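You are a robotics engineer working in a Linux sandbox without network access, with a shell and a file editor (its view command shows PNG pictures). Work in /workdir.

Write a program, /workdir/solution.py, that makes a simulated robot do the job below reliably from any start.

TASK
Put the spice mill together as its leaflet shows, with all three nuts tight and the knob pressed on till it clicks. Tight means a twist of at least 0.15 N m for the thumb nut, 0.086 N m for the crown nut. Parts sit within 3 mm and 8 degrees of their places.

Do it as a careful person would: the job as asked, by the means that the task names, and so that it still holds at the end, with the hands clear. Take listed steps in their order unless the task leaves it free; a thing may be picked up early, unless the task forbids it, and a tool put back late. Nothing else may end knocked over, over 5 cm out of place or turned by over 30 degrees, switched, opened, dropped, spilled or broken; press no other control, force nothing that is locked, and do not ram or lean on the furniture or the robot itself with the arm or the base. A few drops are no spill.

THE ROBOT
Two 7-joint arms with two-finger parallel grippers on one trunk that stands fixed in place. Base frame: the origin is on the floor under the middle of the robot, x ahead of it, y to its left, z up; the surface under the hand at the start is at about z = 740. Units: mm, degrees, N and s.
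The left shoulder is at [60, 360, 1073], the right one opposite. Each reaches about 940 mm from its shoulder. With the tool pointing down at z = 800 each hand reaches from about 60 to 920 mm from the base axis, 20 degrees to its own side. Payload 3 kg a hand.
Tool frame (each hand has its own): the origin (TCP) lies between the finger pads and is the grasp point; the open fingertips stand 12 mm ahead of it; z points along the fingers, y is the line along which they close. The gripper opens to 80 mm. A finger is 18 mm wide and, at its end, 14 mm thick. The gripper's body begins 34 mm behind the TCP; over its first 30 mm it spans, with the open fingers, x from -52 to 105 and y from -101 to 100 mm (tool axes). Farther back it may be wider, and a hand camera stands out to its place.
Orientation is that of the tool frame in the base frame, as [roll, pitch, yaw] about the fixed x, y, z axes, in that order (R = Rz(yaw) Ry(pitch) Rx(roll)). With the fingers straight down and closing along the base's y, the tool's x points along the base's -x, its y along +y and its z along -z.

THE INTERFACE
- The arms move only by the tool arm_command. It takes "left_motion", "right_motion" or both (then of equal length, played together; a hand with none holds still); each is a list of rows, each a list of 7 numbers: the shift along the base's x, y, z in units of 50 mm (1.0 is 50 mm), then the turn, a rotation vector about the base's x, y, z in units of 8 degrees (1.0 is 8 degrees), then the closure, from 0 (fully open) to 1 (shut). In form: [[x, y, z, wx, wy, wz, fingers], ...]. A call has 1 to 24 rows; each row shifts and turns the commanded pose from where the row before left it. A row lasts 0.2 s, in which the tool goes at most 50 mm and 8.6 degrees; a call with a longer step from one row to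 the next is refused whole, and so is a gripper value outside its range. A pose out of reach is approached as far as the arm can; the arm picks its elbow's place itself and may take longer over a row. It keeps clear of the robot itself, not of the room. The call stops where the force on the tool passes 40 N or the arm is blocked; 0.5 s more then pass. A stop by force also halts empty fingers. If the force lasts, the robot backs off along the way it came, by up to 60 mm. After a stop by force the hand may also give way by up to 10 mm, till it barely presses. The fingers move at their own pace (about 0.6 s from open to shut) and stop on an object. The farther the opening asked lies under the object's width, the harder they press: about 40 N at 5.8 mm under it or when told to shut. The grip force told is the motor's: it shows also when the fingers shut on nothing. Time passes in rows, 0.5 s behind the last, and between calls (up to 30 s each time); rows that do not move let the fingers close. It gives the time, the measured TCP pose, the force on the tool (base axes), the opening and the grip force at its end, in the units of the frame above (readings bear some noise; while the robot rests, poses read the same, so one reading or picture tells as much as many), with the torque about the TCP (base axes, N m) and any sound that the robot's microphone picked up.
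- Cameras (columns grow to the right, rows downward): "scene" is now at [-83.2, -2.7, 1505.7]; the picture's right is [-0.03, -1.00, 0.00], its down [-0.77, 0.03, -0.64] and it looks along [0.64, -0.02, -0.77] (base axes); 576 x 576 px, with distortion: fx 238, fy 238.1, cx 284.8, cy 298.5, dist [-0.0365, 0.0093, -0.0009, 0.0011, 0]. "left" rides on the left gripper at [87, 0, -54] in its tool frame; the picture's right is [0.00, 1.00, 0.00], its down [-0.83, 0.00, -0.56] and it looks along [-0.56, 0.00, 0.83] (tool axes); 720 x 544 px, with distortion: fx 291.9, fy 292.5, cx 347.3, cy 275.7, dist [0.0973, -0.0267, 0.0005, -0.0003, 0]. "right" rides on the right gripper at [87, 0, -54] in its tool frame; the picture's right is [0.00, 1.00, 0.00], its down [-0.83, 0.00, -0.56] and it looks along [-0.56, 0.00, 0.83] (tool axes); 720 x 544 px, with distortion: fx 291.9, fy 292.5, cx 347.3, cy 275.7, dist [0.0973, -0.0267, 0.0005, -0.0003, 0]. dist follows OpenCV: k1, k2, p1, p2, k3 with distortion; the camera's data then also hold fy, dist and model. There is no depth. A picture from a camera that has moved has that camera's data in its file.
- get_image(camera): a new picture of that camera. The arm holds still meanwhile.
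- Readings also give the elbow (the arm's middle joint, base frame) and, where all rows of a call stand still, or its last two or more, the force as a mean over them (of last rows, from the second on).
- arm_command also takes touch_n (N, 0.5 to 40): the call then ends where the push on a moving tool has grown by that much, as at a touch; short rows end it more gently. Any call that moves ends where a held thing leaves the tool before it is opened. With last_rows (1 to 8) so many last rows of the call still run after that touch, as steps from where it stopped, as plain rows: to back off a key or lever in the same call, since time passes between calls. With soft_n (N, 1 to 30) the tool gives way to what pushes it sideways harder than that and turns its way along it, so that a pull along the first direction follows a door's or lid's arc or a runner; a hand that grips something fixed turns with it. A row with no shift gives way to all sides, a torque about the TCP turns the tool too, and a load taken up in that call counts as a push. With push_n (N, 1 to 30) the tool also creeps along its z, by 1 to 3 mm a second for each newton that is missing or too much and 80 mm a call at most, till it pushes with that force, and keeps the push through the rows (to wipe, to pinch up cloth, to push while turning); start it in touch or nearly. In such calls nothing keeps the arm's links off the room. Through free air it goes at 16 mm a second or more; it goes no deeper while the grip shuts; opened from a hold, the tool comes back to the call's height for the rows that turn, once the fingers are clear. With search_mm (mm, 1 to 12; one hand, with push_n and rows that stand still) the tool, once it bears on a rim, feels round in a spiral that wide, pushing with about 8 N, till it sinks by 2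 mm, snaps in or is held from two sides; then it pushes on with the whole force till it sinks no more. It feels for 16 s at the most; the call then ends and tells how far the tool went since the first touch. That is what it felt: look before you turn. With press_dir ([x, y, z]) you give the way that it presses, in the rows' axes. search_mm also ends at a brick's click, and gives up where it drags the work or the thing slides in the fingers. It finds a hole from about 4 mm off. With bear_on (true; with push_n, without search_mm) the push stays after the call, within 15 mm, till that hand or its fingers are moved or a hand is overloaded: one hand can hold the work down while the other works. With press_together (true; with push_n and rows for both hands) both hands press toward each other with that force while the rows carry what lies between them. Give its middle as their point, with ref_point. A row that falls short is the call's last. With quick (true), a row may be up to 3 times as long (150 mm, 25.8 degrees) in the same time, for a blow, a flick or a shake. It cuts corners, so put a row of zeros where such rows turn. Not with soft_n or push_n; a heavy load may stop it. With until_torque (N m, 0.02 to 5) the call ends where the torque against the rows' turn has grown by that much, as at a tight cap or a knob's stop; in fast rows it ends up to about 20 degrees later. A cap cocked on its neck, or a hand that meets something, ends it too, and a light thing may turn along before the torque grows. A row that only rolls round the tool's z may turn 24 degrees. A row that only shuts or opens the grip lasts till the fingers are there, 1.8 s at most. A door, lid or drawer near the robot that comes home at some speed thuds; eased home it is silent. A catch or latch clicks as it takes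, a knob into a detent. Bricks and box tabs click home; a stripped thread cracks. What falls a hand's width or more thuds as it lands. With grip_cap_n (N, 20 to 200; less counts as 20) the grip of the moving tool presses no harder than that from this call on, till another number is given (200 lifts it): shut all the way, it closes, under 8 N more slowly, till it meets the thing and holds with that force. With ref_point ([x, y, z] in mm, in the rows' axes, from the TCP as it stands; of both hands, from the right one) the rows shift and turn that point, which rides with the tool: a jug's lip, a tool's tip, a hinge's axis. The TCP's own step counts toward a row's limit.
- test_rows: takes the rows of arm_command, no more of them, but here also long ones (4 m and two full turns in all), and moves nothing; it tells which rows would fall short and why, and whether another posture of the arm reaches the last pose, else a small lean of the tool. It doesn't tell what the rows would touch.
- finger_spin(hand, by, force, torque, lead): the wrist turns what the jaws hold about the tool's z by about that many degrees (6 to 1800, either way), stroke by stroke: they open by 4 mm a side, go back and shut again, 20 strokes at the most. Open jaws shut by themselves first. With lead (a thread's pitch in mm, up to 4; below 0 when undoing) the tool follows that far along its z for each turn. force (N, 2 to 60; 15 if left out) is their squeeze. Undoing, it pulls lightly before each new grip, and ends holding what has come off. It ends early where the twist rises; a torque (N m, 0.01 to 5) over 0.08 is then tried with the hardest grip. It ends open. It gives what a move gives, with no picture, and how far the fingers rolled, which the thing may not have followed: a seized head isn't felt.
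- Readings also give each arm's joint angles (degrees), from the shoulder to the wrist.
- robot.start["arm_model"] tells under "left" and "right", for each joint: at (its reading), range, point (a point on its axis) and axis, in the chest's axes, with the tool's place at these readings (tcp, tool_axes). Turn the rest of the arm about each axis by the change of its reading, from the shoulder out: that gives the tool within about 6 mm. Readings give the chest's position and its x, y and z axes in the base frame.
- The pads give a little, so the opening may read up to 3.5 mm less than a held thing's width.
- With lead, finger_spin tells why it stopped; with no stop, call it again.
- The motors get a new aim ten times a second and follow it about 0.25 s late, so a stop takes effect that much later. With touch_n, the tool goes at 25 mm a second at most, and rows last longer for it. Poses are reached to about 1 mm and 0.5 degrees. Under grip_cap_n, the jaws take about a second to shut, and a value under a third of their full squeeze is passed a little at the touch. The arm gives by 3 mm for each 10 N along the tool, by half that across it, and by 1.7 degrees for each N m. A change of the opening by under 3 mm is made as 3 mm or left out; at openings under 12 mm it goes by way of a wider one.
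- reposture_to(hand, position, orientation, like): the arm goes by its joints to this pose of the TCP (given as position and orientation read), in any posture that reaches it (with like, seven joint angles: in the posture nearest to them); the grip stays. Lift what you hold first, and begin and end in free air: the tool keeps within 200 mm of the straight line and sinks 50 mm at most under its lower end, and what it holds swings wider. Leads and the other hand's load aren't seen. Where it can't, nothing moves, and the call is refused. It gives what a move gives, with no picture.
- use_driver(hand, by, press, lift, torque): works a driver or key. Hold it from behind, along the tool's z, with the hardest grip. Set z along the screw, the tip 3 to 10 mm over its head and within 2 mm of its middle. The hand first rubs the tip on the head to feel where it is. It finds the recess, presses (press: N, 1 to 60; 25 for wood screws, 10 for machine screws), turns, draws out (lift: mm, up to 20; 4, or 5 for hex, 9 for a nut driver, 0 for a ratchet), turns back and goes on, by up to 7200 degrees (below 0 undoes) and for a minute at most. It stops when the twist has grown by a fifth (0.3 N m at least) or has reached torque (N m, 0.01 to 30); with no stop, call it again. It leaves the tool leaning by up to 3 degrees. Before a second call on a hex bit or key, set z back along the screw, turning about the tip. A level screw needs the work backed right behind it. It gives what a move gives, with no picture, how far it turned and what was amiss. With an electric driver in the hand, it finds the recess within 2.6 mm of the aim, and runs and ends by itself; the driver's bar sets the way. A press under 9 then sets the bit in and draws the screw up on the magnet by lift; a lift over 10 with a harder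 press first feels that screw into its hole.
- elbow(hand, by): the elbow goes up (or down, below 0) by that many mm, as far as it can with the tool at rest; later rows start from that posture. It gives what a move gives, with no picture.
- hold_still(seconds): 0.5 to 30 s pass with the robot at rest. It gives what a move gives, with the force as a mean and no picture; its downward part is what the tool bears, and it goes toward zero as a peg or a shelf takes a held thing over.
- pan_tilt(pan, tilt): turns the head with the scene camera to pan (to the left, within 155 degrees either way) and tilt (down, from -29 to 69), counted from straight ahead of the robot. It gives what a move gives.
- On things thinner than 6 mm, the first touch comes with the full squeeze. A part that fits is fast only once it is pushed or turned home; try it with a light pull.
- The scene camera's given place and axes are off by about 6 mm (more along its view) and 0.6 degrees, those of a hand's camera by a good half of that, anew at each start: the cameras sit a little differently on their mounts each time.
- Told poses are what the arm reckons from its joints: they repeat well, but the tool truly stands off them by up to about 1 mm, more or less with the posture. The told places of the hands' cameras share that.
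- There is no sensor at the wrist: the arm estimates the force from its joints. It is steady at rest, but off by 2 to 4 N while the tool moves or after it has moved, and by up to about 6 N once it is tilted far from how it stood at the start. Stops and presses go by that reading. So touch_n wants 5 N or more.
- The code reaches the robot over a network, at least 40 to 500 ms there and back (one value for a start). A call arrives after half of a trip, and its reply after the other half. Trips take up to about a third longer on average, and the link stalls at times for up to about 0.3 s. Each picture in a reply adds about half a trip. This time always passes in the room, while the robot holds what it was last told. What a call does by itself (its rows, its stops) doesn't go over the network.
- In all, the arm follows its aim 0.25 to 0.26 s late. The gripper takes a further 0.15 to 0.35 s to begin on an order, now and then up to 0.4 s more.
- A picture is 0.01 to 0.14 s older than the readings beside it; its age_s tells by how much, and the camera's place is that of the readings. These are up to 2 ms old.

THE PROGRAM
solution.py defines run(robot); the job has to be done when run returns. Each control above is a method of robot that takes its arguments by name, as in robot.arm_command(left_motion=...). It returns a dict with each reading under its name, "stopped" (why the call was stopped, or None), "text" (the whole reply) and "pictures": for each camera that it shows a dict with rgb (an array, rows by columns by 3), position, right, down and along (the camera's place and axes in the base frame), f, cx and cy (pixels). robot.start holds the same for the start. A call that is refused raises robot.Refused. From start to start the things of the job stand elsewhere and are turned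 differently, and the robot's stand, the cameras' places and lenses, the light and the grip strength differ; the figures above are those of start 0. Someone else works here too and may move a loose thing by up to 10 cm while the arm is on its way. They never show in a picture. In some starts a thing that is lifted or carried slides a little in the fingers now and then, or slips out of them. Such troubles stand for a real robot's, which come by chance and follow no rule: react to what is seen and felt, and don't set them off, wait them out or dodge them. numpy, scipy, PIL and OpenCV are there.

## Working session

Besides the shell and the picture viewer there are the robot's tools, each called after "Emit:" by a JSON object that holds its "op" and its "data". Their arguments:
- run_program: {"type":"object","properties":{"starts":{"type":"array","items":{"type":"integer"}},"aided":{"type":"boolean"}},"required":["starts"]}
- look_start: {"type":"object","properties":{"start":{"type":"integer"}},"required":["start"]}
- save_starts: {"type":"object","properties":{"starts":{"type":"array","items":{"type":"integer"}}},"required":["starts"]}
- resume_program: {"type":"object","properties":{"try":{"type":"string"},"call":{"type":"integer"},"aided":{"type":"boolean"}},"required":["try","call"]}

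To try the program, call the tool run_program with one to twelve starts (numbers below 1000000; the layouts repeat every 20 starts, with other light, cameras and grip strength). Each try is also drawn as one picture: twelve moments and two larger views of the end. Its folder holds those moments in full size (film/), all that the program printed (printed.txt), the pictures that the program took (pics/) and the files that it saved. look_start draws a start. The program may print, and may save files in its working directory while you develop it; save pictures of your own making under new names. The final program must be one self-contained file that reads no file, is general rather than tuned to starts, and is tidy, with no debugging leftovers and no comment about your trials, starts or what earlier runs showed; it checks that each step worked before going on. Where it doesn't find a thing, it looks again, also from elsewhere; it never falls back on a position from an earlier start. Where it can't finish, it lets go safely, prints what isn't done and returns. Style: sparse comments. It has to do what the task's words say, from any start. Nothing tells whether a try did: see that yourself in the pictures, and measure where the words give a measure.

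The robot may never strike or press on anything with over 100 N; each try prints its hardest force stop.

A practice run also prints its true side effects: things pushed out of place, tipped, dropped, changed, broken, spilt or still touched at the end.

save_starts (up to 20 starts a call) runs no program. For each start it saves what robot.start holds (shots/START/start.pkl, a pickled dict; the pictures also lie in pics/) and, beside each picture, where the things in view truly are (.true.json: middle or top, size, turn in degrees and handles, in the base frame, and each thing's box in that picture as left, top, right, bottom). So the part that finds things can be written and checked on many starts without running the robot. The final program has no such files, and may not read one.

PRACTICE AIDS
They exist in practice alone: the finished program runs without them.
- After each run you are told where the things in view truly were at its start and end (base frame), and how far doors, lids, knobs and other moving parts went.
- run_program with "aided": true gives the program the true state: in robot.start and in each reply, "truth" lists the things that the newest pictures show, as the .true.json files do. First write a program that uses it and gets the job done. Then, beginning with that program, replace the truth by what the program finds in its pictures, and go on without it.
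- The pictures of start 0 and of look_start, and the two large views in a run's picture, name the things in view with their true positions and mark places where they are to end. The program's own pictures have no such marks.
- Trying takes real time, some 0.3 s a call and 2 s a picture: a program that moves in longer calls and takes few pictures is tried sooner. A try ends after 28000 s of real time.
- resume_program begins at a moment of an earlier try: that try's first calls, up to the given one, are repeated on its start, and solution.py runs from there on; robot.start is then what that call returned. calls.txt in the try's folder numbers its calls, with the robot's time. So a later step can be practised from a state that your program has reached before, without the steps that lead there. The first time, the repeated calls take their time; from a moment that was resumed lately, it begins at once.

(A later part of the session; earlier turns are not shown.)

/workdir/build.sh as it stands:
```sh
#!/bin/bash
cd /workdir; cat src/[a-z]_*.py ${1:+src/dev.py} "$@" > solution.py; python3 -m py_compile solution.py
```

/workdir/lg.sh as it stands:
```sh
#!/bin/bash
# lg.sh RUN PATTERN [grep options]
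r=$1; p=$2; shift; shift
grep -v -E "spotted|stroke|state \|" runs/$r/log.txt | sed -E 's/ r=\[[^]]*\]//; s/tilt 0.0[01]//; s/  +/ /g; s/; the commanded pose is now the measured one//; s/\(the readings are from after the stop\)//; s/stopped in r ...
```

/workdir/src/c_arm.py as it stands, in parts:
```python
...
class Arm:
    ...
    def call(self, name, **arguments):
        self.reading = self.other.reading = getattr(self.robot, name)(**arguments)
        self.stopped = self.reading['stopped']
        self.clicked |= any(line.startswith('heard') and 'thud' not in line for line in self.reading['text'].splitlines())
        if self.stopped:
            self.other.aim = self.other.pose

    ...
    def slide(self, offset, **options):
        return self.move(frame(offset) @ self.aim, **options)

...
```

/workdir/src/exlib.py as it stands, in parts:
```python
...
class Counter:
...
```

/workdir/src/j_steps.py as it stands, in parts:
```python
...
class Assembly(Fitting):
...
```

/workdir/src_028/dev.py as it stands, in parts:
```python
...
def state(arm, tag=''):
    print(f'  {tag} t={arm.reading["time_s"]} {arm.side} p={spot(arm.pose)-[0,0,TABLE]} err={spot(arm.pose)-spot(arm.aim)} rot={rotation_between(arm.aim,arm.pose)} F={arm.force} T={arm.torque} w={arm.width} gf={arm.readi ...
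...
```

Emit:
{"op": "run_program", "data": {"starts": [1,2,3,4,5,6,7,8,9,10], "aided": true}}

```text
start 1: the program crashed; ended at 1430 s after 877 calls; force stops 0; side effects: none; picture: runs/029_start1/film.png
truly, at the start (base frame, mm): spice mill box middle [659.0, 31.0, 788.0], turned -90.0 degrees; mill drawer middle [722.0, -292.0, 760.0], turned 179.0 degrees; mill spindle middle [516.0, 177.0, 798.0], turned -80.0 degrees; cone burr middle [418.0, 260.0, 750.0], turned -86.0 degrees; ring burr middle [688.0, 185.0, 748.0], turned -155.0 degrees; brass spacer middle [472.0, -27.0, 750.0], turned -97.0 degrees; mill hopper middle [698.0, 337.0, 761.0], turned -98.0 degrees; nylon washer middle [744.0, -98.0, 742.0], turned 147.0 degrees; copper collar middle [427.0, -102.0, 744.0], turned -162.0 degrees; mill crank middle [559.0, -123.0, 750.0], turned -176.0 degrees; thumb nut middle [538.0, -68.0, 747.0], turned 145.0 degrees; thumb nut middle [686.0, -113.0, 747.0], turned 161.0 degrees; crown nut middle [643.0, -163.0, 749.0], turned 8.0 degrees; crank knob middle [623.0, -283.0, 753.0], turned 119.0 degrees; spindle block middle [516.0, 177.0, 751.0], turned -80.0 degrees; spice mill leaflet middle [909.0, 40.0, 873.0], turned -90.0 degrees
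truly, at the end (base frame, mm): spice mill box middle [657.0, 31.0, 788.0], turned -90.0 degrees; mill drawer middle [623.0, 32.0, 770.0], turned -90.0 degrees; cone burr middle [657.0, 31.0, 817.0], turned -110.0 degrees; ring burr middle [658.0, 32.0, 818.0], turned -89.0 degrees; brass spacer middle [657.0, 31.0, 837.0], turned -168.0 degrees; mill hopper middle [657.0, 32.0, 839.0], turned -90.0 degrees; copper collar middle [657.0, 31.0, 869.0], turned 163.0 degrees; mill crank middle [656.0, -5.0, 883.0], turned -91.0 degrees; thumb nut middle [715.0, 89.0, 829.0], turned -11.0 degrees; thumb nut middle [599.0, -27.0, 829.0], turned 103.0 degrees; crown nut middle [657.0, 31.0, 891.0], turned -114.0 degrees; crank knob middle [417.0, 74.0, 752.0], turned 44.0 degrees; spice mill leaflet middle [909.0, 40.0, 873.0], turned -90.0 degrees; spindle block middle [517.0, 177.0, 751.0], turned -80.0 degrees; orange dot key middle [620.0, -415.0, 749.0], turned -90.0 degrees
Trouble with the hopper: the hopper is not where it was.
Trouble with the knob: the knob did not come down level.
Trouble with the knob: the right hand was stopped on its way: out of reach.
Trouble with the knob: the right hand was stopped on its way: out of reach.
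Trouble with the knob: the right hand was stopped on its way: out of reach.
out of patience

start 2: the program crashed; ended at 781 s after 430 calls; force stops 0; side effects: sm nut1 is still touched; picture: runs/029_start2/film.png
truly, at the start (base frame, mm): spice mill box middle [770.0, 104.0, 788.0], turned -97.0 degrees; mill drawer middle [460.0, -149.0, 760.0], turned 164.0 degrees; mill spindle middle [715.0, 250.0, 798.0], turned -100.0 degrees; cone burr middle [546.0, 205.0, 750.0], turned -93.0 degrees; ring burr middle [590.0, 406.0, 748.0], turned 66.0 degrees; brass spacer middle [533.0, 145.0, 750.0], turned -163.0 degrees; mill hopper middle [803.0, 402.0, 761.0], turned 18.0 degrees; nylon washer middle [710.0, -272.0, 742.0], turned -56.0 degrees; copper collar middle [626.0, 312.0, 744.0], turned -88.0 degrees; mill crank middle [615.0, 107.0, 750.0], turned 29.0 degrees; thumb nut middle [831.0, -58.0, 747.0], turned 19.0 degrees; thumb nut middle [933.0, -273.0, 747.0], turned 103.0 degrees; crown nut middle [746.0, -107.0, 749.0], turned -177.0 degrees; crank knob middle [539.0, -4.0, 753.0], turned 141.0 degrees; spindle block middle [715.0, 250.0, 751.0], turned -100.0 degrees
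truly, at the end (base frame, mm): spice mill box middle [601.0, -64.0, 788.0], turned -89.0 degrees; mill drawer middle [567.0, -64.0, 770.0], turned -89.0 degrees; mill spindle middle [601.0, -64.0, 840.0], turned -107.0 degrees; cone burr middle [601.0, -64.0, 817.0], turned -85.0 degrees; ring burr middle [601.0, -63.0, 818.0], turned 92.0 degrees; brass spacer middle [601.0, -63.0, 837.0], turned -145.0 degrees; mill hopper middle [601.0, -64.0, 839.0], turned 91.0 degrees; nylon washer middle [710.0, -272.0, 742.0], turned -56.0 degrees; copper collar middle [626.0, 312.0, 744.0], turned -88.0 degrees; mill crank middle [615.0, 107.0, 750.0], turned 29.0 degrees; thumb nut middle [831.0, -58.0, 747.0], turned 19.0 degrees; thumb nut middle [421.0, -21.0, 904.0], turned 43.0 degrees; crown nut middle [746.0, -107.0, 749.0], turned -177.0 degrees; crank knob middle [460.0, 120.0, 757.0], turned 164.0 degrees; spindle block middle [715.0, 250.0, 751.0], turned -100.0 degrees
Trouble with the first thumb nut: the right hand was stopped on its way: out of reach.
Trouble with the first thumb nut: the right hand was stopped on its way: out of reach.
Trouble with the first thumb nut: the right hand was stopped on its way: out of reach.
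Trouble with the first thumb nut: the right hand was stopped on its way: out of reach.
Trouble with the first thumb nut: the right hand was stopped on its way: out of reach.
out of patience

start 3: the program crashed; ended at 2252 s after 1408 calls; force stops 0; side effects: none; picture: runs/029_start3/film.png
truly, at the start (base frame, mm): spice mill box middle [694.0, 59.0, 788.0], turned 13.0 degrees; mill drawer middle [578.0, -114.0, 760.0], turned -85.0 degrees; mill spindle middle [566.0, 232.0, 798.0], turned -119.0 degrees; cone burr middle [432.0, 324.0, 750.0], turned 4.0 degrees; ring burr middle [510.0, -25.0, 748.0], turned 25.0 degrees; brass spacer middle [763.0, -89.0, 750.0], turned 10.0 degrees; mill hopper middle [681.0, 306.0, 761.0], turned -134.0 degrees; nylon washer middle [371.0, 174.0, 742.0], turned -121.0 degrees; copper collar middle [339.0, -168.0, 744.0], turned -61.0 degrees; mill crank middle [584.0, -208.0, 750.0], turned -15.0 degrees; thumb nut middle [732.0, -224.0, 747.0], turned 164.0 degrees; thumb nut middle [596.0, -347.0, 747.0], turned -59.0 degrees; crown nut middle [378.0, -57.0, 749.0], turned -178.0 degrees; crank knob middle [739.0, -139.0, 753.0], turned 96.0 degrees; spindle block middle [566.0, 232.0, 751.0], turned -119.0 degrees; orange dot key middle [620.0, -415.0, 749.0], turned -90.0 degrees
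truly, at the end (base frame, mm): spice mill box middle [651.0, 61.0, 788.0], turned -87.0 degrees; mill drawer middle [616.0, 60.0, 770.0], turned -87.0 degrees; mill spindle middle [651.0, 61.0, 840.0], turned -94.0 degrees; cone burr middle [651.0, 61.0, 817.0], turned 7.0 degrees; ring burr middle [651.0, 62.0, 818.0], turned 93.0 degrees; brass spacer middle [651.0, 61.0, 837.0], turned 56.0 degrees; mill hopper middle [651.0, 62.0, 839.0], turned -87.0 degrees; nylon washer middle [651.0, 61.0, 863.0], turned -97.0 degrees; copper collar middle [651.0, 61.0, 869.0], turned -79.0 degrees; mill crank middle [649.0, 24.0, 879.0], turned -94.0 degrees; thumb nut middle [705.0, 122.0, 829.0], turned 44.0 degrees; thumb nut middle [596.0, 0.0, 829.0], turned -76.0 degrees; crown nut middle [380.0, -57.0, 749.0], turned -172.0 degrees; crank knob middle [739.0, -139.0, 753.0], turned 96.0 degrees; spindle block middle [567.0, 232.0, 751.0], turned -119.0 degrees; orange dot key middle [620.0, -415.0, 749.0], turned -90.0 degrees
Trouble with the drawer: the box did not come along.
Trouble with the drawer: the box did not come along.
Trouble with the drawer: the box did not come along.
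Trouble with tightening the second thumb nut: the thumb nut does not get tight.
Trouble with the crown nut: the crown nut could not be lifted.
out of patience

start 4: the program crashed; ended at 1438 s after 821 calls; force stops 1, the hardest at 40 N; side effects: sm crank is still touched; picture: runs/029_start4/film.png
truly, at the start (base frame, mm): spice mill box middle [605.0, -40.0, 788.0], turned -3.0 degrees; mill drawer middle [538.0, -225.0, 760.0], turned -114.0 degrees; mill spindle middle [753.0, 69.0, 798.0], turned -92.0 degrees; cone burr middle [535.0, 139.0, 750.0], turned 101.0 degrees; ring burr middle [457.0, 53.0, 748.0], turned -31.0 degrees; brass spacer middle [440.0, 233.0, 750.0], turned -26.0 degrees; mill hopper middle [685.0, 205.0, 761.0], turned -135.0 degrees; nylon washer middle [415.0, -312.0, 742.0], turned 54.0 degrees; copper collar middle [416.0, -176.0, 744.0], turned 126.0 degrees; mill crank middle [676.0, -221.0, 750.0], turned -15.0 degrees; thumb nut middle [654.0, -295.0, 747.0], turned 168.0 degrees; thumb nut middle [655.0, -410.0, 747.0], turned 120.0 degrees; crown nut middle [782.0, -221.0, 749.0], turned -57.0 degrees; crank knob middle [752.0, -311.0, 753.0], turned -74.0 degrees; spindle block middle [753.0, 69.0, 751.0], turned -92.0 degrees
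truly, at the end (base frame, mm): spice mill box middle [606.0, -29.0, 788.0], turned -75.0 degrees; mill drawer middle [572.0, -37.0, 770.0], turned -75.0 degrees; mill spindle middle [606.0, -29.0, 840.0], turned -75.0 degrees; cone burr middle [606.0, -29.0, 817.0], turned 128.0 degrees; ring burr middle [606.0, -29.0, 818.0], turned -75.0 degrees; brass spacer middle [606.0, -29.0, 837.0], turned -3.0 degrees; mill hopper middle [606.0, -29.0, 839.0], turned 105.0 degrees; copper collar middle [606.0, -30.0, 869.0], turned 97.0 degrees; mill crank middle [549.0, -85.0, 934.0], turned -74.0 degrees; thumb nut middle [647.0, 42.0, 829.0], turned 102.0 degrees; thumb nut middle [565.0, -100.0, 829.0], turned 133.0 degrees; crown nut middle [782.0, -221.0, 749.0], turned -57.0 degrees; crank knob middle [752.0, -311.0, 753.0], turned -74.0 degrees; spindle block middle [753.0, 69.0, 751.0], turned -92.0 degrees; spice mill leaflet middle [916.0, -40.0, 873.0], turned -89.0 degrees
Trouble with the drawer: the box did not come along.
Trouble with the drawer: the box did not come along.
Trouble with the crank: the right hand was stopped on its way: out of reach.
Trouble with the crank: the crank does not turn.
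Trouble with the crank: the right hand was stopped on its way: out of reach.
out of patience

start 5: the program crashed; ended at 499 s after 268 calls; force stops 0; side effects: none; picture: runs/029_start5/film.png
truly, at the start (base frame, mm): spice mill box middle [722.0, -3.0, 788.0], turned 100.0 degrees; mill drawer middle [516.0, -117.0, 760.0], turned -83.0 degrees; mill spindle middle [695.0, 173.0, 798.0], turned -76.0 degrees; cone burr middle [551.0, 62.0, 750.0], turned 91.0 degrees; ring burr middle [437.0, 117.0, 748.0], turned -4.0 degrees; brass spacer middle [596.0, 17.0, 750.0], turned 132.0 degrees; mill hopper middle [731.0, 265.0, 761.0], turned -134.0 degrees; nylon washer middle [505.0, -2.0, 742.0], turned 174.0 degrees; copper collar middle [584.0, 132.0, 744.0], turned 105.0 degrees; mill crank middle [635.0, -265.0, 750.0], turned -153.0 degrees; thumb nut middle [823.0, -214.0, 747.0], turned 93.0 degrees; thumb nut middle [718.0, -311.0, 747.0], turned 101.0 degrees; crown nut middle [688.0, -189.0, 749.0], turned -103.0 degrees; crank knob middle [755.0, -139.0, 753.0], turned 27.0 degrees; spindle block middle [695.0, 173.0, 751.0], turned -76.0 degrees; orange dot key middle [670.0, -465.0, 749.0], turned -90.0 degrees
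truly, at the end (base frame, mm): spice mill box middle [685.0, -5.0, 788.0], turned -121.0 degrees; mill drawer middle [516.0, -117.0, 760.0], turned -83.0 degrees; mill spindle middle [695.0, 173.0, 798.0], turned -76.0 degrees; cone burr middle [551.0, 62.0, 750.0], turned 91.0 degrees; ring burr middle [437.0, 117.0, 748.0], turned -4.0 degrees; brass spacer middle [380.0, 40.0, 750.0], turned 159.0 degrees; mill hopper middle [731.0, 265.0, 761.0], turned -134.0 degrees; nylon washer middle [505.0, -2.0, 742.0], turned 174.0 degrees; copper collar middle [584.0, 132.0, 744.0], turned 105.0 degrees; mill crank middle [635.0, -265.0, 750.0], turned -153.0 degrees; thumb nut middle [823.0, -214.0, 747.0], turned 93.0 degrees; thumb nut middle [718.0, -311.0, 747.0], turned 101.0 degrees; crown nut middle [688.0, -189.0, 749.0], turned -103.0 degrees; crank knob middle [755.0, -139.0, 753.0], turned 27.0 degrees; spindle block middle [695.0, 173.0, 751.0], turned -76.0 degrees; spice mill leaflet middle [958.0, 14.0, 873.0], turned -90.0 degrees
Trouble with the drawer: the box did not come along.
Trouble with the drawer: the box did not come along.
Trouble with the drawer: the box did not come along.
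Trouble with the drawer: the box did not come along.
Trouble with the drawer: the box did not come along.
out of patience

start 6: the program crashed; ended at 902 s after 505 calls; force stops 1, the hardest at 45 N; side effects: none; picture: runs/029_start6/film.png
truly, at the start (base frame, mm): spice mill box middle [660.0, -10.0, 788.0], turned -90.0 degrees; mill drawer middle [603.0, -161.0, 760.0], turned 80.0 degrees; mill spindle middle [562.0, 128.0, 798.0], turned -79.0 degrees; cone burr middle [522.0, -43.0, 750.0], turned -34.0 degrees; ring burr middle [464.0, 255.0, 748.0], turned 35.0 degrees; brass spacer middle [445.0, 17.0, 750.0], turned 50.0 degrees; mill hopper middle [651.0, 300.0, 761.0], turned -156.0 degrees; nylon washer middle [464.0, 188.0, 742.0], turned 117.0 degrees; copper collar middle [423.0, -41.0, 744.0], turned 162.0 degrees; mill crank middle [745.0, -198.0, 750.0], turned -177.0 degrees; thumb nut middle [443.0, -253.0, 747.0], turned -130.0 degrees; thumb nut middle [479.0, -127.0, 747.0], turned -107.0 degrees; crown nut middle [516.0, -396.0, 749.0], turned -170.0 degrees; crank knob middle [757.0, -142.0, 753.0], turned -133.0 degrees; spindle block middle [562.0, 128.0, 751.0], turned -79.0 degrees; orange dot key middle [620.0, -465.0, 749.0], turned -90.0 degrees
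truly, at the end (base frame, mm): spice mill box middle [678.0, 7.0, 788.0], turned -86.0 degrees; mill drawer middle [643.0, 4.0, 770.0], turned -86.0 degrees; brass spacer middle [678.0, 6.0, 837.0], turned 94.0 degrees; mill hopper middle [678.0, 7.0, 839.0], turned -86.0 degrees; nylon washer middle [464.0, 188.0, 742.0], turned 117.0 degrees; copper collar middle [423.0, -41.0, 744.0], turned 162.0 degrees; mill crank middle [745.0, -198.0, 750.0], turned -177.0 degrees; thumb nut middle [413.0, -214.0, 747.0], turned -152.0 degrees; thumb nut middle [479.0, -127.0, 747.0], turned -107.0 degrees; crown nut middle [516.0, -396.0, 749.0], turned -170.0 degrees; crank knob middle [576.0, -220.0, 752.0], turned -82.0 degrees; spindle block middle [562.0, 128.0, 751.0], turned -79.0 degrees; orange dot key middle [620.0, -465.0, 749.0], turned -90.0 degrees; sharp key middle [645.0, -512.0, 754.0], turned -90.0 degrees; yellow dot key middle [620.0, -554.0, 749.0], turned -90.0 degrees; pink dot key middle [619.0, -618.0, 749.0], turned -90.0 degrees
Trouble with the drawer: the knob did not come down level.
Trouble with the drawer: the box did not come along.
Trouble with the drawer: the right hand was stopped on its way: stopped in row 4 (right hand): the held thing left the tool; the commanded pose is now the measured one.
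Trouble with the first thumb nut: the right hand was stopped on its way: stopped in row 7 (right hand): the held thing left the tool; the commanded pose is now the measured one.
Trouble with the first thumb nut: the box is not to be seen.
out of patience

start 7: the program crashed; ended at 1652 s after 1067 calls; force stops 0; side effects: none; picture: runs/029_start7/film.png
truly, at the start (base frame, mm): spice mill box middle [688.0, -5.0, 788.0], turned -177.0 degrees; mill drawer middle [472.0, -122.0, 760.0], turned 31.0 degrees; mill spindle middle [746.0, 183.0, 798.0], turned -109.0 degrees; cone burr middle [452.0, 9.0, 750.0], turned 62.0 degrees; ring burr middle [535.0, 319.0, 748.0], turned -100.0 degrees; brass spacer middle [424.0, 105.0, 750.0], turned 73.0 degrees; mill hopper middle [685.0, 305.0, 761.0], turned -135.0 degrees; nylon washer middle [545.0, 211.0, 742.0], turned 50.0 degrees; copper collar middle [362.0, 150.0, 744.0], turned 158.0 degrees; mill crank middle [647.0, -169.0, 750.0], turned -80.0 degrees; thumb nut middle [487.0, 77.0, 747.0], turned -81.0 degrees; thumb nut middle [624.0, -358.0, 747.0], turned 67.0 degrees; crown nut middle [720.0, -182.0, 749.0], turned -179.0 degrees; crank knob middle [575.0, -230.0, 753.0], turned 154.0 degrees; spindle block middle [746.0, 183.0, 751.0], turned -109.0 degrees; orange dot key middle [620.0, -415.0, 749.0], turned -90.0 degrees
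truly, at the end (base frame, mm): spice mill box middle [647.0, -17.0, 788.0], turned -80.0 degrees; mill drawer middle [613.0, -22.0, 770.0], turned -80.0 degrees; cone burr middle [648.0, -17.0, 817.0], turned 77.0 degrees; ring burr middle [647.0, -17.0, 818.0], turned -80.0 degrees; brass spacer middle [647.0, -17.0, 837.0], turned 98.0 degrees; mill hopper middle [647.0, -16.0, 839.0], turned -80.0 degrees; copper collar middle [647.0, -17.0, 869.0], turned -180.0 degrees; mill crank middle [653.0, -53.0, 883.0], turned -82.0 degrees; thumb nut middle [695.0, 50.0, 829.0], turned -179.0 degrees; thumb nut middle [600.0, -84.0, 829.0], turned 59.0 degrees; crown nut middle [648.0, -17.0, 891.0], turned 16.0 degrees; crank knob middle [515.0, -92.0, 752.0], turned -178.0 degrees; orange dot key middle [620.0, -415.0, 749.0], turned -90.0 degrees; yellow dot key middle [620.0, -504.0, 749.0], turned -90.0 degrees; sharp key middle [645.0, -462.0, 754.0], turned -90.0 degrees; pink dot key middle [619.0, -568.0, 749.0], turned -90.0 degrees
Trouble with the drawer: the box did not come along.
Trouble with the drawer: the drawer has slid in the fingers.
Trouble with the hopper: the hopper has slid in the fingers.
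Trouble with the knob: the right hand was stopped on its way: stopped in row 7 (right hand): the held thing left the tool; the commanded pose is now the measured one.
Trouble with the knob: the box is not to be seen.
out of patience

start 8: the program crashed; ended at 1166 s after 761 calls; force stops 2, the hardest at 40 N; side effects: none; picture: runs/029_start8/film.png
truly, at the start (base frame, mm): spice mill box middle [697.0, 17.0, 788.0], turned -92.0 degrees; mill drawer middle [418.0, -91.0, 760.0], turned -93.0 degrees; mill spindle middle [692.0, 217.0, 798.0], turned -63.0 degrees; cone burr middle [425.0, 174.0, 750.0], turned -168.0 degrees; ring burr middle [523.0, -24.0, 748.0], turned -90.0 degrees; brass spacer middle [593.0, -127.0, 750.0], turned -128.0 degrees; mill hopper middle [683.0, 313.0, 761.0], turned -137.0 degrees; nylon washer middle [537.0, 344.0, 742.0], turned 104.0 degrees; copper collar middle [546.0, -248.0, 744.0], turned -118.0 degrees; mill crank middle [714.0, -121.0, 750.0], turned 35.0 degrees; thumb nut middle [863.0, -250.0, 747.0], turned -71.0 degrees; thumb nut middle [651.0, -234.0, 747.0], turned -178.0 degrees; crown nut middle [629.0, -189.0, 749.0], turned -70.0 degrees; crank knob middle [498.0, 84.0, 753.0], turned 73.0 degrees; spindle block middle [692.0, 217.0, 751.0], turned -63.0 degrees; orange dot key middle [620.0, -415.0, 749.0], turned -90.0 degrees
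truly, at the end (base frame, mm): spice mill box middle [648.0, 54.0, 788.0], turned -94.0 degrees; mill drawer middle [613.0, 57.0, 770.0], turned -94.0 degrees; mill spindle middle [648.0, 54.0, 840.0], turned -6.0 degrees; cone burr middle [648.0, 54.0, 817.0], turned -106.0 degrees; ring burr middle [648.0, 54.0, 818.0], turned -94.0 degrees; brass spacer middle [647.0, 54.0, 837.0], turned -107.0 degrees; mill hopper middle [648.0, 54.0, 839.0], turned -94.0 degrees; nylon washer middle [647.0, 54.0, 863.0], turned 101.0 degrees; copper collar middle [647.0, 53.0, 869.0], turned -115.0 degrees; mill crank middle [644.0, 17.0, 879.0], turned -96.0 degrees; thumb nut middle [586.0, 0.0, 829.0], turned -77.0 degrees; thumb nut middle [709.0, 109.0, 829.0], turned 68.0 degrees; crown nut middle [629.0, -189.0, 749.0], turned -70.0 degrees; crank knob middle [561.0, 237.0, 753.0], turned -70.0 degrees; spindle block middle [692.0, 217.0, 751.0], turned -63.0 degrees; spice mill leaflet middle [909.0, 40.0, 873.0], turned -90.0 degrees
Trouble with the drawer: the box did not come along.
Trouble with the drawer: the box did not come along.
Trouble with the crank: there is no free way for the right hand.
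Trouble with the crank: there is no free way for the right hand.
Trouble with the crank: there is no free way for the right hand.
out of patience

start 9: the program crashed; ended at 1404 s after 910 calls; force stops 0; side effects: sm setter is still touched; picture: runs/029_start9/film.png
truly, at the start (base frame, mm): spice mill box middle [710.0, 40.0, 788.0], turned -90.0 degrees; mill drawer middle [807.0, -291.0, 760.0], turned -73.0 degrees; mill spindle middle [747.0, 215.0, 798.0], turned -102.0 degrees; cone burr middle [531.0, 192.0, 750.0], turned -89.0 degrees; ring burr middle [556.0, 76.0, 748.0], turned -173.0 degrees; brass spacer middle [560.0, 272.0, 750.0], turned 136.0 degrees; mill hopper middle [740.0, 306.0, 761.0], turned -133.0 degrees; nylon washer middle [576.0, -53.0, 742.0], turned -126.0 degrees; copper collar middle [633.0, -126.0, 744.0], turned 32.0 degrees; mill crank middle [646.0, -333.0, 750.0], turned -72.0 degrees; thumb nut middle [525.0, -153.0, 747.0], turned 99.0 degrees; thumb nut middle [757.0, -88.0, 747.0], turned -20.0 degrees; crown nut middle [463.0, -13.0, 749.0], turned -79.0 degrees; crank knob middle [516.0, -228.0, 753.0], turned -115.0 degrees; spindle block middle [747.0, 215.0, 751.0], turned -102.0 degrees; orange dot key middle [670.0, -415.0, 749.0], turned -90.0 degrees
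truly, at the end (base frame, mm): spice mill box middle [668.0, 49.0, 788.0], turned -97.0 degrees; mill drawer middle [634.0, 54.0, 770.0], turned -97.0 degrees; mill spindle middle [669.0, 48.0, 840.0], turned -67.0 degrees; cone burr middle [668.0, 48.0, 817.0], turned -46.0 degrees; ring burr middle [669.0, 48.0, 818.0], turned -97.0 degrees; brass spacer middle [668.0, 48.0, 837.0], turned 174.0 degrees; mill hopper middle [669.0, 48.0, 839.0], turned -97.0 degrees; nylon washer middle [669.0, 48.0, 862.0], turned 165.0 degrees; copper collar middle [625.0, 104.0, 922.0], turned 15.0 degrees; mill crank middle [646.0, -333.0, 750.0], turned -72.0 degrees; thumb nut middle [604.0, -2.0, 829.0], turned 48.0 degrees; thumb nut middle [733.0, 99.0, 829.0], turned -114.0 degrees; crown nut middle [463.0, -13.0, 749.0], turned -79.0 degrees; crank knob middle [516.0, -228.0, 753.0], turned -115.0 degrees; spindle block middle [747.0, 215.0, 751.0], turned -102.0 degrees; spice mill leaflet middle [963.0, 90.0, 873.0], turned -89.0 degrees
Trouble with the drawer: the box did not come along.
Trouble with the hopper: the hopper could not be lifted.
Trouble with the hopper: the hopper is not where it was.
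Trouble with the collar: the collar does not go down.
Trouble with the collar: the collar has slid in the fingers.
out of patience

start 10: the program crashed; ended at 1128 s after 724 calls; force stops 0; side effects: none; picture: runs/029_start10/film.png
truly, at the start (base frame, mm): spice mill box middle [597.0, 36.0, 788.0], turned 179.0 degrees; mill drawer middle [567.0, -219.0, 760.0], turned -149.0 degrees; mill spindle middle [741.0, 195.0, 798.0], turned -77.0 degrees; cone burr middle [446.0, 150.0, 750.0], turned 64.0 degrees; ring burr middle [436.0, 310.0, 748.0], turned 82.0 degrees; brass spacer middle [545.0, 372.0, 750.0], turned -157.0 degrees; mill hopper middle [685.0, 305.0, 761.0], turned -135.0 degrees; nylon washer middle [727.0, -43.0, 742.0], turned -80.0 degrees; copper collar middle [504.0, 247.0, 744.0], turned 142.0 degrees; mill crank middle [392.0, 52.0, 750.0], turned 103.0 degrees; thumb nut middle [374.0, -191.0, 747.0], turned -161.0 degrees; thumb nut middle [387.0, -91.0, 747.0], turned -153.0 degrees; crown nut middle [347.0, -242.0, 749.0], turned 154.0 degrees; crank knob middle [634.0, -361.0, 753.0], turned 145.0 degrees; spindle block middle [741.0, 195.0, 751.0], turned -77.0 degrees; orange dot key middle [620.0, -415.0, 749.0], turned -90.0 degrees
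truly, at the end (base frame, mm): spice mill box middle [628.0, 88.0, 788.0], turned -83.0 degrees; mill drawer middle [593.0, 85.0, 770.0], turned -83.0 degrees; mill spindle middle [628.0, 87.0, 840.0], turned 0.0 degrees; cone burr middle [628.0, 87.0, 817.0], turned 139.0 degrees; ring burr middle [628.0, 88.0, 818.0], turned 97.0 degrees; brass spacer middle [628.0, 87.0, 837.0], turned -111.0 degrees; mill hopper middle [628.0, 87.0, 839.0], turned -83.0 degrees; copper collar middle [628.0, 86.0, 870.0], turned 164.0 degrees; mill crank middle [628.0, 50.0, 879.0], turned -90.0 degrees; thumb nut middle [577.0, 23.0, 829.0], turned 155.0 degrees; thumb nut middle [678.0, 153.0, 829.0], turned 130.0 degrees; crown nut middle [347.0, -242.0, 749.0], turned 154.0 degrees; crank knob middle [634.0, -361.0, 753.0], turned 145.0 degrees; orange dot key middle [620.0, -415.0, 749.0], turned -90.0 degrees; yellow dot key middle [620.0, -504.0, 749.0], turned -90.0 degrees; sharp key middle [645.0, -462.0, 754.0], turned -90.0 degrees
Trouble with the crank: there is no place to look from.
Trouble with the crank: the box is not to be seen.
Trouble with the crank: the box is not to be seen.
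Trouble with the crank: the box is not to be seen.
Trouble with the crank: the box is not to be seen.
out of patience
```

```bash
cd /workdir; for s in 3 4 5 6 7 8 9 10 2; do echo "== $s"; W=230 ./lg.sh 029_start$s "moved box|EVENT" | head -8; done
```

```text
== 3
 c44 EVENT stopped in row 9 (left hand): the held thing left the tool []
 c44 moved box 15 left p=[717.7 103.4 94. ] F=[ 0.8 -0.7 1.5] w=26.4 stopped in row 9 (left hand): the held thing left the tool; the comman 
 c93 EVENT stopped in row 10 (left hand): the held thing left the tool []
 c93 moved box 11 left p=[718.2 85.6 93.7] F=[-1.3 -0.4 3.1] w=42.8 stopped in row 10 (left hand): the held thing left the tool; the comma 
 c142 EVENT stopped in row 9 (left hand): the held thing left the tool []
 c142 moved box 7 left p=[601. 52.5 92.9] F=[2.8 1.2 3.8] w=0.0 stopped in row 9 (left hand): the held thing left the tool; the comman 
 c192 moved box 3 left p=[601.6 49. 86.2] F=[-6.7 6. 6.1] w=52.9 
 c209 moved box 3 left p=[591.9 59.5 86.2] F=[-2.9 -2.6 0.4] w=52.9 
== 4
 c45 EVENT stopped in row 10 (right hand): the held thing left the tool []
 c45 moved box 12 right p=[637.5 -77.5 93.1] F=[0.6 1.2 1. ] w=0.0 stopped in row 10 (right hand): the held thing left the tool; the comm 
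 c95 EVENT stopped in row 10 (left hand): the held thing left the tool []
 c95 moved box 8 left p=[671.8 -8.3 92.7] F=[-0.5 -2.1 -0.3] w=42.8 stopped in row 10 (left hand): the held thing left the tool; the comma 
 c96 EVENT stopped in row 1 (left hand): the force on the tool passed its limit at 40 N  ['stops so far: 1, the hardest at 40 N']
 c240 EVENT stopped in row 3 (left hand): it sank and bears again, or is held from two sides ['the left tool went since the first touch: [2.9, 0.2, -0.2]', 'stops so far: 1, the hardest at 40 N']
== 5
 c66 EVENT stopped in row 9 (left hand): the held thing left the tool []
 c66 moved box 25 left p=[664.8 28. 92.8] F=[ 1.4 0.9 -1.2] w=0.0 stopped in row 9 (left hand): the held thing left the tool; the comman 
 c116 EVENT stopped in row 9 (left hand): the held thing left the tool []
 c116 moved box 21 left p=[639.3 -0.7 93. ] F=[ 1.8 0.3 -0.1] w=0.0 stopped in row 9 (left hand): the held thing left the tool; the comman 
 c166 EVENT stopped in row 10 (right hand): the held thing left the tool []
 c166 moved box 18 right p=[700.1 -52. 93. ] F=[-2.1 0.3 0.3] w=0.0 stopped in row 10 (right hand): the held thing left the tool; the comm 
 c215 EVENT stopped in row 9 (right hand): the held thing left the tool []
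 c215 moved box 14 right p=[718.6 -36.5 91.9] F=[-1.1 0.3 1.1] w=0.0 stopped in row 9 (right hand): the held thing left the tool; the comma 
== 6
 c45 moved box 3 left p=[630.3 1.1 86.3] F=[-5.1 -1.9 -2.3] w=52.9 
 c72 EVENT stopped in row 1 (right hand): the force on the tool passed its limit at 45 N  ['stops so far: 1, the hardest at 45 N']
 c120 EVENT stopped in row 5 (left hand): the held thing left the tool ['stops so far: 1, the hardest at 45 N']
 c120 moved box 3 left p=[628.4 4.4 91.8] F=[-0.1 -1.2 1.6] w=0.0 stopped in row 5 (left hand): the held thing left the tool; the comman 
 c217 EVENT stopped in row 4 (right hand): the held thing left the tool ['heard: thud', 'stops so far: 1, the hardest at 45 N']
 c484 EVENT stopped in row 7 (right hand): the held thing left the tool ['heard: thud', 'stops so far: 1, the hardest at 45 N']
== 7
 c45 EVENT stopped in row 15 (right hand): the held thing left the tool []
 c45 moved box 14 right p=[726.7 -9.4 93.2] F=[-1.2 0.9 0.2] w=0.0 stopped in row 15 (right hand): the held thing left the tool; the comm 
 c95 moved box 5 right p=[599.3 -25.5 88.1] F=[-6.2 -0.4 1.4] w=52.8 
 c1046 EVENT stopped in row 7 (right hand): the held thing left the tool ['heard: thud, thud']
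== 8
 c45 EVENT stopped in row 7 (right hand): the held thing left the tool []
 c45 moved box 6 right p=[610.6 46.9 94. ] F=[1.3 0.2 1.1] w=8.4 stopped in row 7 (right hand): the held thing left the tool; the comma 
 c46 EVENT stopped in row 1 (right hand): the force on the tool passed its limit at 40 N  ['stops so far: 1, the hardest at 40 N']
 c94 EVENT stopped in row 6 (right hand): the held thing left the tool ['stops so far: 1, the hardest at 40 N']
 c94 moved box 4 right p=[596.8 57.6 93.3] F=[-1.1 0.1 -2.2] w=0.0 stopped in row 6 (right hand): the held thing left the tool; the comma 
 c95 EVENT stopped in row 1 (right hand): the force on the tool passed its limit at 40 N  ['stops so far: 2, the hardest at 40 N']
 c234 EVENT stopped in row 3 (left hand): it sank and bears again, or is held from two sides ['the left tool went since the first touch: [1.9, -1.7, -0.2]', 'stops so far: 2, the hardest at 40 N']
 c361 EVENT stopped in row 3 (left hand): it sank and bears again, or is held from two sides ['the left tool went since the first touch: [-1.4, 0.3, -0.7]', 'stops so far: 2, the hardest at 40 N']
== 9
 c69 EVENT stopped in row 9 (left hand): the held thing left the tool []
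 c69 moved box 7 left p=[602.3 65.9 93.6] F=[-0.4 -1.1 0.3] w=0.0 stopped in row 9 (left hand): the held thing left the tool; the comman 
 c288 EVENT stopped in row 3 (left hand): the held thing left the tool []
 c842 EVENT stopped in row 3 (right hand): it sank and bears again, or is held from two sides ['the right tool went since the first touch: [-0.2, -2.6, 0.0]']
 c844 EVENT stopped in row 3 (right hand): it sank and bears again, or is held from two sides ['the right tool went since the first touch: [1.5, 2.6, 0.0]']
 c846 EVENT stopped in row 3 (right hand): it sank and bears again, or is held from two sides ['the right tool went since the first touch: [-2.2, -2.1, 0.1]']
 c848 EVENT stopped in row 3 (right hand): it sank and bears again, or is held from two sides ['the right tool went since the first touch: [1.8, 2.1, 0.0]']
== 10
 c45 moved box 14 left p=[621.5 136. 87. ] F=[-1.9 2.4 -4.8] w=52.9 
 c589 EVENT stopped in row 3 (right hand): it sank and bears again, or is held from two sides ['the right tool went since the first touch: [0.4, -4.1, -21.0]']
== 2
 c70 moved box 19 left p=[599.9 -14.8 84.8] F=[-0.5 6.4 -1.4] w=53.3 
```

```bash
cd /workdir && sed -n '/def box_grip/,$p' src_028/h_box.py; for s in 1 2 3 4 5 6 7 8 9 10 11 12; do echo "== $s"; W=200 ./lg.sh 028_start$s "dragged|drag|passed its" | head -6; done
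```

```text
    def box_grip(self, path):
        """As much of the path as one grip lasts, the arm and the grip: one finger in the socket, one on the lid's rim."""
        def course(arm, grip):
            return list(itertools.takewhile(lambda pose: arm.reaches(pose @ grip, 4)
                                            and self.clearance(arm, pose @ grip, 66, [self.box]) > 6, path))

        grips = [turn(z=side) @ tool_at([0, 49.5, 83.5], yaw) for side in ALONG + ACROSS for yaw in ALONG]
        return max(((course(arm, grip), arm, grip) for arm in self.arms for grip in grips),
                   key=lambda way: 10 * len(way[0]) - max([way[1].strain(pose @ way[2]) for pose in way[0]], default=0))

    def drag_box(self, path):
        path, arm, grip = self.box_grip(path)
        if len(path) < 2:
            raise Failed('the box cannot be taken hold of')
        arm.opening = 66
        self.find_box(list(self.two_looks(arm, self.box.pose @ grip, (100, 125), (70, 100))))
        tool = self.box.pose @ grip
        arm.move(raised(tool, arm.aim[2, 3] - tool[2, 3]), raised(tool, 10), step=20)
        if not arm.move(tool, touch_n=8) or abs(arm.grip(0) - 52.5) > 3:
            arm.grip(66)
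            raise Failed("the fingers did not find the box's socket")
        done = arm.play([raised(pose @ grip, 0.7) for a, b in zip(path, path[1:]) for pose in (halfway(a, b), b)])
        self.trace(arm, 'dragged %d' % len(path))
        self.set_box(standing(*spot(arm.pose @ inverse(grip))[:2], facing(arm.pose) - facing(grip), self.box.pose[2, 3] - TABLE))
        arm.grip(66)
        arm.slide([0, 0, 40], step=15)
        if not done:
            raise Failed('the box did not slide')
        views = []
        for side in (-40, 40):
            self.travel(arm, tool_at(spot(self.box.pose) + [-130, side, 180], -side / 2), 40)
            views.append(arm.view())
        self.find_box(views)
        self.face_box(views)
== 1
 c44 dragged 4 left p=[578.4 49.4 82.1] F=[ 1.3 -0.8 -0.6] w=52.9 
== 2
== 3
 c45 dragged 14 left p=[694. 64.4 83.6] F=[ 2.1 -2.1 1.8] w=56.1 
 c61 dragged 2 left p=[595.1 60.7 82.6] F=[-2.8 -1.1 1.6] w=53.0 
== 4
== 5
== 6
== 7
 c46 dragged 14 right p=[726. -6.7 83.4] F=[1. 1.2 0.6] w=54.7 
 c62 EVENT stopped in row 4 (right hand): the force on the tool passed its limit at 40 N  ['stops so far: 1, the hardest at 40 N']
 c62 dragged 3 right p=[628. -14.2 82.9] F=[-1. 0.7 0.8] w=52.8 stopped in row 4 (right hand): the force on the tool passed its limit 
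!!! TROUBLE drag_box:1430 < place_box:1310 < insert_drawer:1609 < work:1825 the box did not slide
 c109 EVENT stopped in row 2 (right hand): the force on the tool passed its limit at 40 N  ['stops so far: 2, the hardest at 40 N']
 c109 dragged 2 right p=[633.6 1.5 82.7] F=[-1.4 -1.2 0.1] w=52.8 stopped in row 2 (right hand): the force on the tool passed its limit 
== 8
 c45 dragged 5 right p=[610.9 45.6 82.2] F=[ 2.9 -6.3 0.4] w=52.8 
 c62 dragged 3 left p=[599.3 53. 82.1] F=[ 1.2 -5.8 -1.2] w=53.2 
 c401 dragged 6 left p=[594.9 62. 82.1] F=[ 4.6 -3.6 -1.1] w=52.8 
== 9
== 10
== 11
== 12
 c46 dragged 25 right p=[ 597.8 -167. 82.6] F=[ 3.5 -1.3 -0.3] w=62.0 
!!! TROUBLE find_box:1017 < drag_box:1435 < place_box:1310 < insert_drawer:1609 < work:1825 the box is not where it was
 c97 dragged 3 right p=[ 547.4 -113. 82.9] F=[-1.6 -1.6 0. ] w=54.4 
 c113 dragged 2 right p=[ 544.2 -116.6 84.1] F=[-0.3 2.6 1.2] w=53.6 
```

```bash
cd /workdir && sed -n 36,50p runs/029_start5/calls.txt | cut -c1-300;  sed -n 62,70p runs/029_start5/calls.txt | cut -c1-600; ls runs/029_start5 runs/029_start5/film
```

```text
36 87.9 s arm_command
37 88.0 s get_image
38 91.4 s arm_command
39 91.5 s get_image
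40 93.0 s arm_command
41 94.3 s arm_command
42 95.3 s arm_command
43 96.3 s arm_command
44 97.4 s arm_command
45 98.4 s arm_command
46 99.5 s arm_command
47 100.7 s arm_command
48 101.6 s arm_command
49 101.7 s get_image
50 103.1 s arm_command
62 125.9 s arm_command
63 127.0 s arm_command
64 128.7 s arm_command
65 129.6 s arm_command
66 132.1 s arm_command
67 133.4 s arm_command
68 134.7 s arm_command
69 136.1 s arm_command
70 137.0 s arm_command
runs/029_start5:
calls.txt
film
film.png
log.txt
pics
printed.txt
sheet0.jpg
solution.py

runs/029_start5/film:
00_0s.png
01_16s.png
02_45s.png
03_93s.png
04_121s.png
05_145s.png
06_184s.png
07_223s.png
08_282s.png
09_338s.png
10_422s.png
11_499s.png
```

```bash
cd /workdir && A=30 B=125 W=220 ./lg.sh 028_start7 "box|drag|EVENT" ; echo; A=30 B=125 W=220 ./lg.sh 028_start12 "box|drag|EVENT"; for r in 026 027; do for d in runs/${r}_*; do [ -f $d/log.txt ] && grep -H -E "drag" $d/log.txt | cut -c1-220; done; done | head -20
```

```text
#0 c35 box box [687.27 -5.10 -0.08 yaw -176.89 ] d=[ 0.04 -0.35 0.18] s=0.74 ERR [-0.7 -0.1 -0.1] true yaw -177.0 tilt 0
#1 c40 box box [687.55 -4.55 -0.09 yaw -176.90 ] d=[ 0.28 0.55 -0.01] s=0.83 ERR [-0.5 0.5 -0.1] true yaw -177.0 tilt 0
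 c46 dragged 14 right p=[726. -6.7 83.4] F=[1. 1.2 0.6] w=54.7 
#2 c53 box box [677.24 -19.16 -0.46 yaw -84.81 ] d=[-0.03 -3.75 -0.37] s=0.88 ERR [ 0.2 -0.2 -0.5] true yaw -85.0 tilt 0
#3 c57 box box [676.67 -19.19 -0.26 yaw -84.68 ] d=[-0.57 -0.03 0.2 ] s=0.81 ERR [-0.3 -0.2 -0.3] true yaw -85.0 tilt 0
 c62 EVENT stopped in row 4 (right hand): the force on the tool passed its limit at 40 N  ['stops so far: 1, the hardest at 40 N']
 c62 dragged 3 right p=[628. -14.2 82.9] F=[-1. 0.7 0.8] w=52.8 stopped in row 4 (right hand): the force on the tool passed its limit 
!!! TROUBLE drag_box:1430 < place_box:1310 < insert_drawer:1609 < work:1825 the box did not slide
#4 c100 box box [676.68 -12.63 0.02 yaw -86.54 ] d=[-0.01 0.04 -0.02] s=0.72 ERR [-0.3 -0.6 0. ] true yaw -86.0 tilt 0
#5 c104 box box [676.45 -12.33 -0.42 yaw -86.58 ] d=[-0.23 0.3 -0.45] s=0.84 ERR [-0.5 -0.3 -0.4] true yaw -86.0 tilt 0
 c109 EVENT stopped in row 2 (right hand): the force on the tool passed its limit at 40 N  ['stops so far: 2, the hardest at 40 N']
 c109 dragged 2 right p=[633.6 1.5 82.7] F=[-1.4 -1.2 0.1] w=52.8 stopped in row 2 (right hand): the force on the tool passed its limit 
!!! TROUBLE drag_box:1430 < place_box:1310 < insert_drawer:1609 < work:1825 the box did not slide

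#0 c35 box box [637.83 -107.31 0.03 yaw 88.92 ] d=[ 0.12 -0.03 0.13] s=0.69 ERR [-0.2 -0.3 0. ] true yaw 89.0 tilt 0
#2 c40 box box [637.88 -107.63 -0.18 yaw 89.05 ] d=[ 0.04 -0.32 -0.21] s=0.72 ERR [-0.1 -0.6 -0.2] true yaw 89.0 tilt 0
 c46 dragged 25 right p=[ 597.8 -167. 82.6] F=[ 3.5 -1.3 -0.3] w=62.0 
#3 c53 box box [602.72 -119.99 -0.11 yaw -91.92 ] d=[ 3. -2.3 0.07] s=0.26 ERR [ 2.7 -5. -0.1] true yaw -107.0 tilt 0
!!! TROUBLE find_box:1017 < drag_box:1435 < place_box:1310 < insert_drawer:1609 < work:1825 the box is not where it was
#4 c88 box box [599.81 -115.36 0.28 yaw -107.08 ] d=[-0. 0. -0.01] s=0.65 ERR [-0.2 -0.4 0.3] true yaw -107.0 tilt 0
#6 c92 box box [599.76 -115.55 0.15 yaw -106.97 ] d=[-0.05 -0.19 -0.13] s=0.63 ERR [-0.2 -0.6 0.1] true yaw -107.0 tilt 0
 c97 dragged 3 right p=[ 547.4 -113. 82.9] F=[-1.6 -1.6 0. ] w=54.4 
#7 c104 box box [596.56 -117.94 0.25 yaw -97.95 ] d=[ 0.02 -2.37 0.11] s=0.64 ERR [-0.4 0.1 0.3] true yaw -98.0 tilt 0
#8 c108 box box [596.67 -117.78 0.16 yaw -97.93 ] d=[ 0.11 0.16 -0.09] s=0.64 ERR [-0.3 0.2 0.2] true yaw -98.0 tilt 0
 c113 dragged 2 right p=[ 544.2 -116.6 84.1] F=[-0.3 2.6 1.2] w=53.6 
#9 c120 box box [593.90 -119.54 0.12 yaw -93.85 ] d=[ 0.06 -1.93 -0.05] s=0.69 ERR [-0.1 -0.5 0.1] true yaw -94.0 tilt 0
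runs/026_start4/log.txt:!!! TROUBLE drag_box:1419 < place_box:1303 < insert_drawer:1598 < work:1802 the box did not slide
runs/026_start4/log.txt:!!! TROUBLE drag_box:1419 < place_box:1303 < insert_drawer:1598 < work:1802 the box did not slide
runs/026_start4/log.txt:!!! TROUBLE drag_box:1419 < place_box:1303 < insert_drawer:1598 < work:1802 the box did not slide
runs/026_start4/log.txt:!!! TROUBLE drag_box:1419 < place_box:1303 < insert_drawer:1598 < work:1802 the box did not slide
runs/026_start4/log.txt:!!! TROUBLE drag_box:1419 < place_box:1303 < insert_drawer:1598 < work:1802 the box did not slide
runs/026_start5/log.txt:!!! TROUBLE drag_box:1419 < place_box:1303 < insert_drawer:1598 < work:1802 the box did not slide
runs/026_start5/log.txt:!!! TROUBLE drag_box:1419 < place_box:1303 < insert_drawer:1598 < work:1802 the box did not slide
runs/026_start5/log.txt:!!! TROUBLE drag_box:1419 < place_box:1303 < insert_drawer:1598 < work:1802 the box did not slide
runs/026_start5/log.txt:!!! TROUBLE drag_box:1419 < place_box:1303 < insert_drawer:1598 < work:1802 the box did not slide
runs/026_start5/log.txt:!!! TROUBLE drag_box:1419 < place_box:1303 < insert_drawer:1598 < work:1802 the box did not slide
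runs/027_start0/log.txt:  c46 dragged 7 | t=98.0 right p=[627.5 -26.9  84.5] F=[-0.2  0.9  1. ] w=17.3 stopped in row 7 (right hand): the force on the tool passed its limit  
runs/027_start0/log.txt:!!! TROUBLE drag_box:1425 < place_box:1307 < insert_drawer:1604 < work:1820 the box did not slide
runs/027_start0/log.txt:  c97 dragged 4 | t=194.2 right p=[627.7 -52.4  83.6] F=[-2.3  6.2 -2.6] w=15.8  
runs/027_start0/log.txt:  c114 dragged 2 | t=218.5 right p=[638.1 -52.4  82.8] F=[-3.3 -1.9 -2.1] w=17.3  
runs/027_start0/log.txt:  c131 dragged 3 | t=243.5 right p=[629.4 -66.6  83.7] F=[0.5 9.  1. ] w=17.6  
runs/027_start4/log.txt:  c45 dragged 12 | t=104.7 right p=[604.5 -38.1  84.8] F=[ 0.1 -1.6  0.5] w=18.0 stopped in row 19 (right hand): the force on the tool passed its limit 
runs/027_start4/log.txt:!!! TROUBLE drag_box:1425 < place_box:1307 < insert_drawer:1604 < work:1820 the box did not slide
runs/027_start4/log.txt:  c96 dragged 9 | t=211.0 right p=[612.7 -28.6  82.9] F=[-0.4  0.9  0.8] w=17.3 stopped in row 16 (right hand): the force on the tool passed its limit 
runs/027_start4/log.txt:!!! TROUBLE drag_box:1425 < place_box:1307 < insert_drawer:1604 < work:1820 the box did not slide
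runs/027_start4/log.txt:  c146 dragged 4 | t=311.6 right p=[623.2 -27.4  83.2] F=[ 0.7 -0.7  1.6] w=17.3 stopped in row 6 (right hand): the force on the tool passed its limit  
```

```bash
cd /workdir && cat > src/ex15.py <<'E'
def run(robot):
    b = Assembly(Counter(robot)); a = b.arms[1]; a.opening = 0
    state(a, 'begin'); t0 = a.pose
    for k in range(12):
        a.slide([0, 2, 0]); state(a, f'y{k}')
    for k in range(6):
        a.slide([0, 0, 0.7]); state(a, f'up{k}')
    for k in range(3):
        a.call('hold_still', seconds=2); state(a, 'still')
    for k in range(6):
        a.slide([0, 0, -0.7]); state(a, f'dn{k}')
    for k in range(4):
        a.slide([0, -24 if k % 2 == 0 else 24, 0], step=5); state(a, f'fast{k}')
E
./build.sh src/exlib.py src/ex15.py; sed -n 58,63p runs/028_start7/calls.txt
```

```text
58 101.8 s arm_command
59 104.0 s arm_command
60 105.9 s arm_command
61 106.9 s arm_command
62 108.3 s arm_command
63 110.2 s arm_command
```

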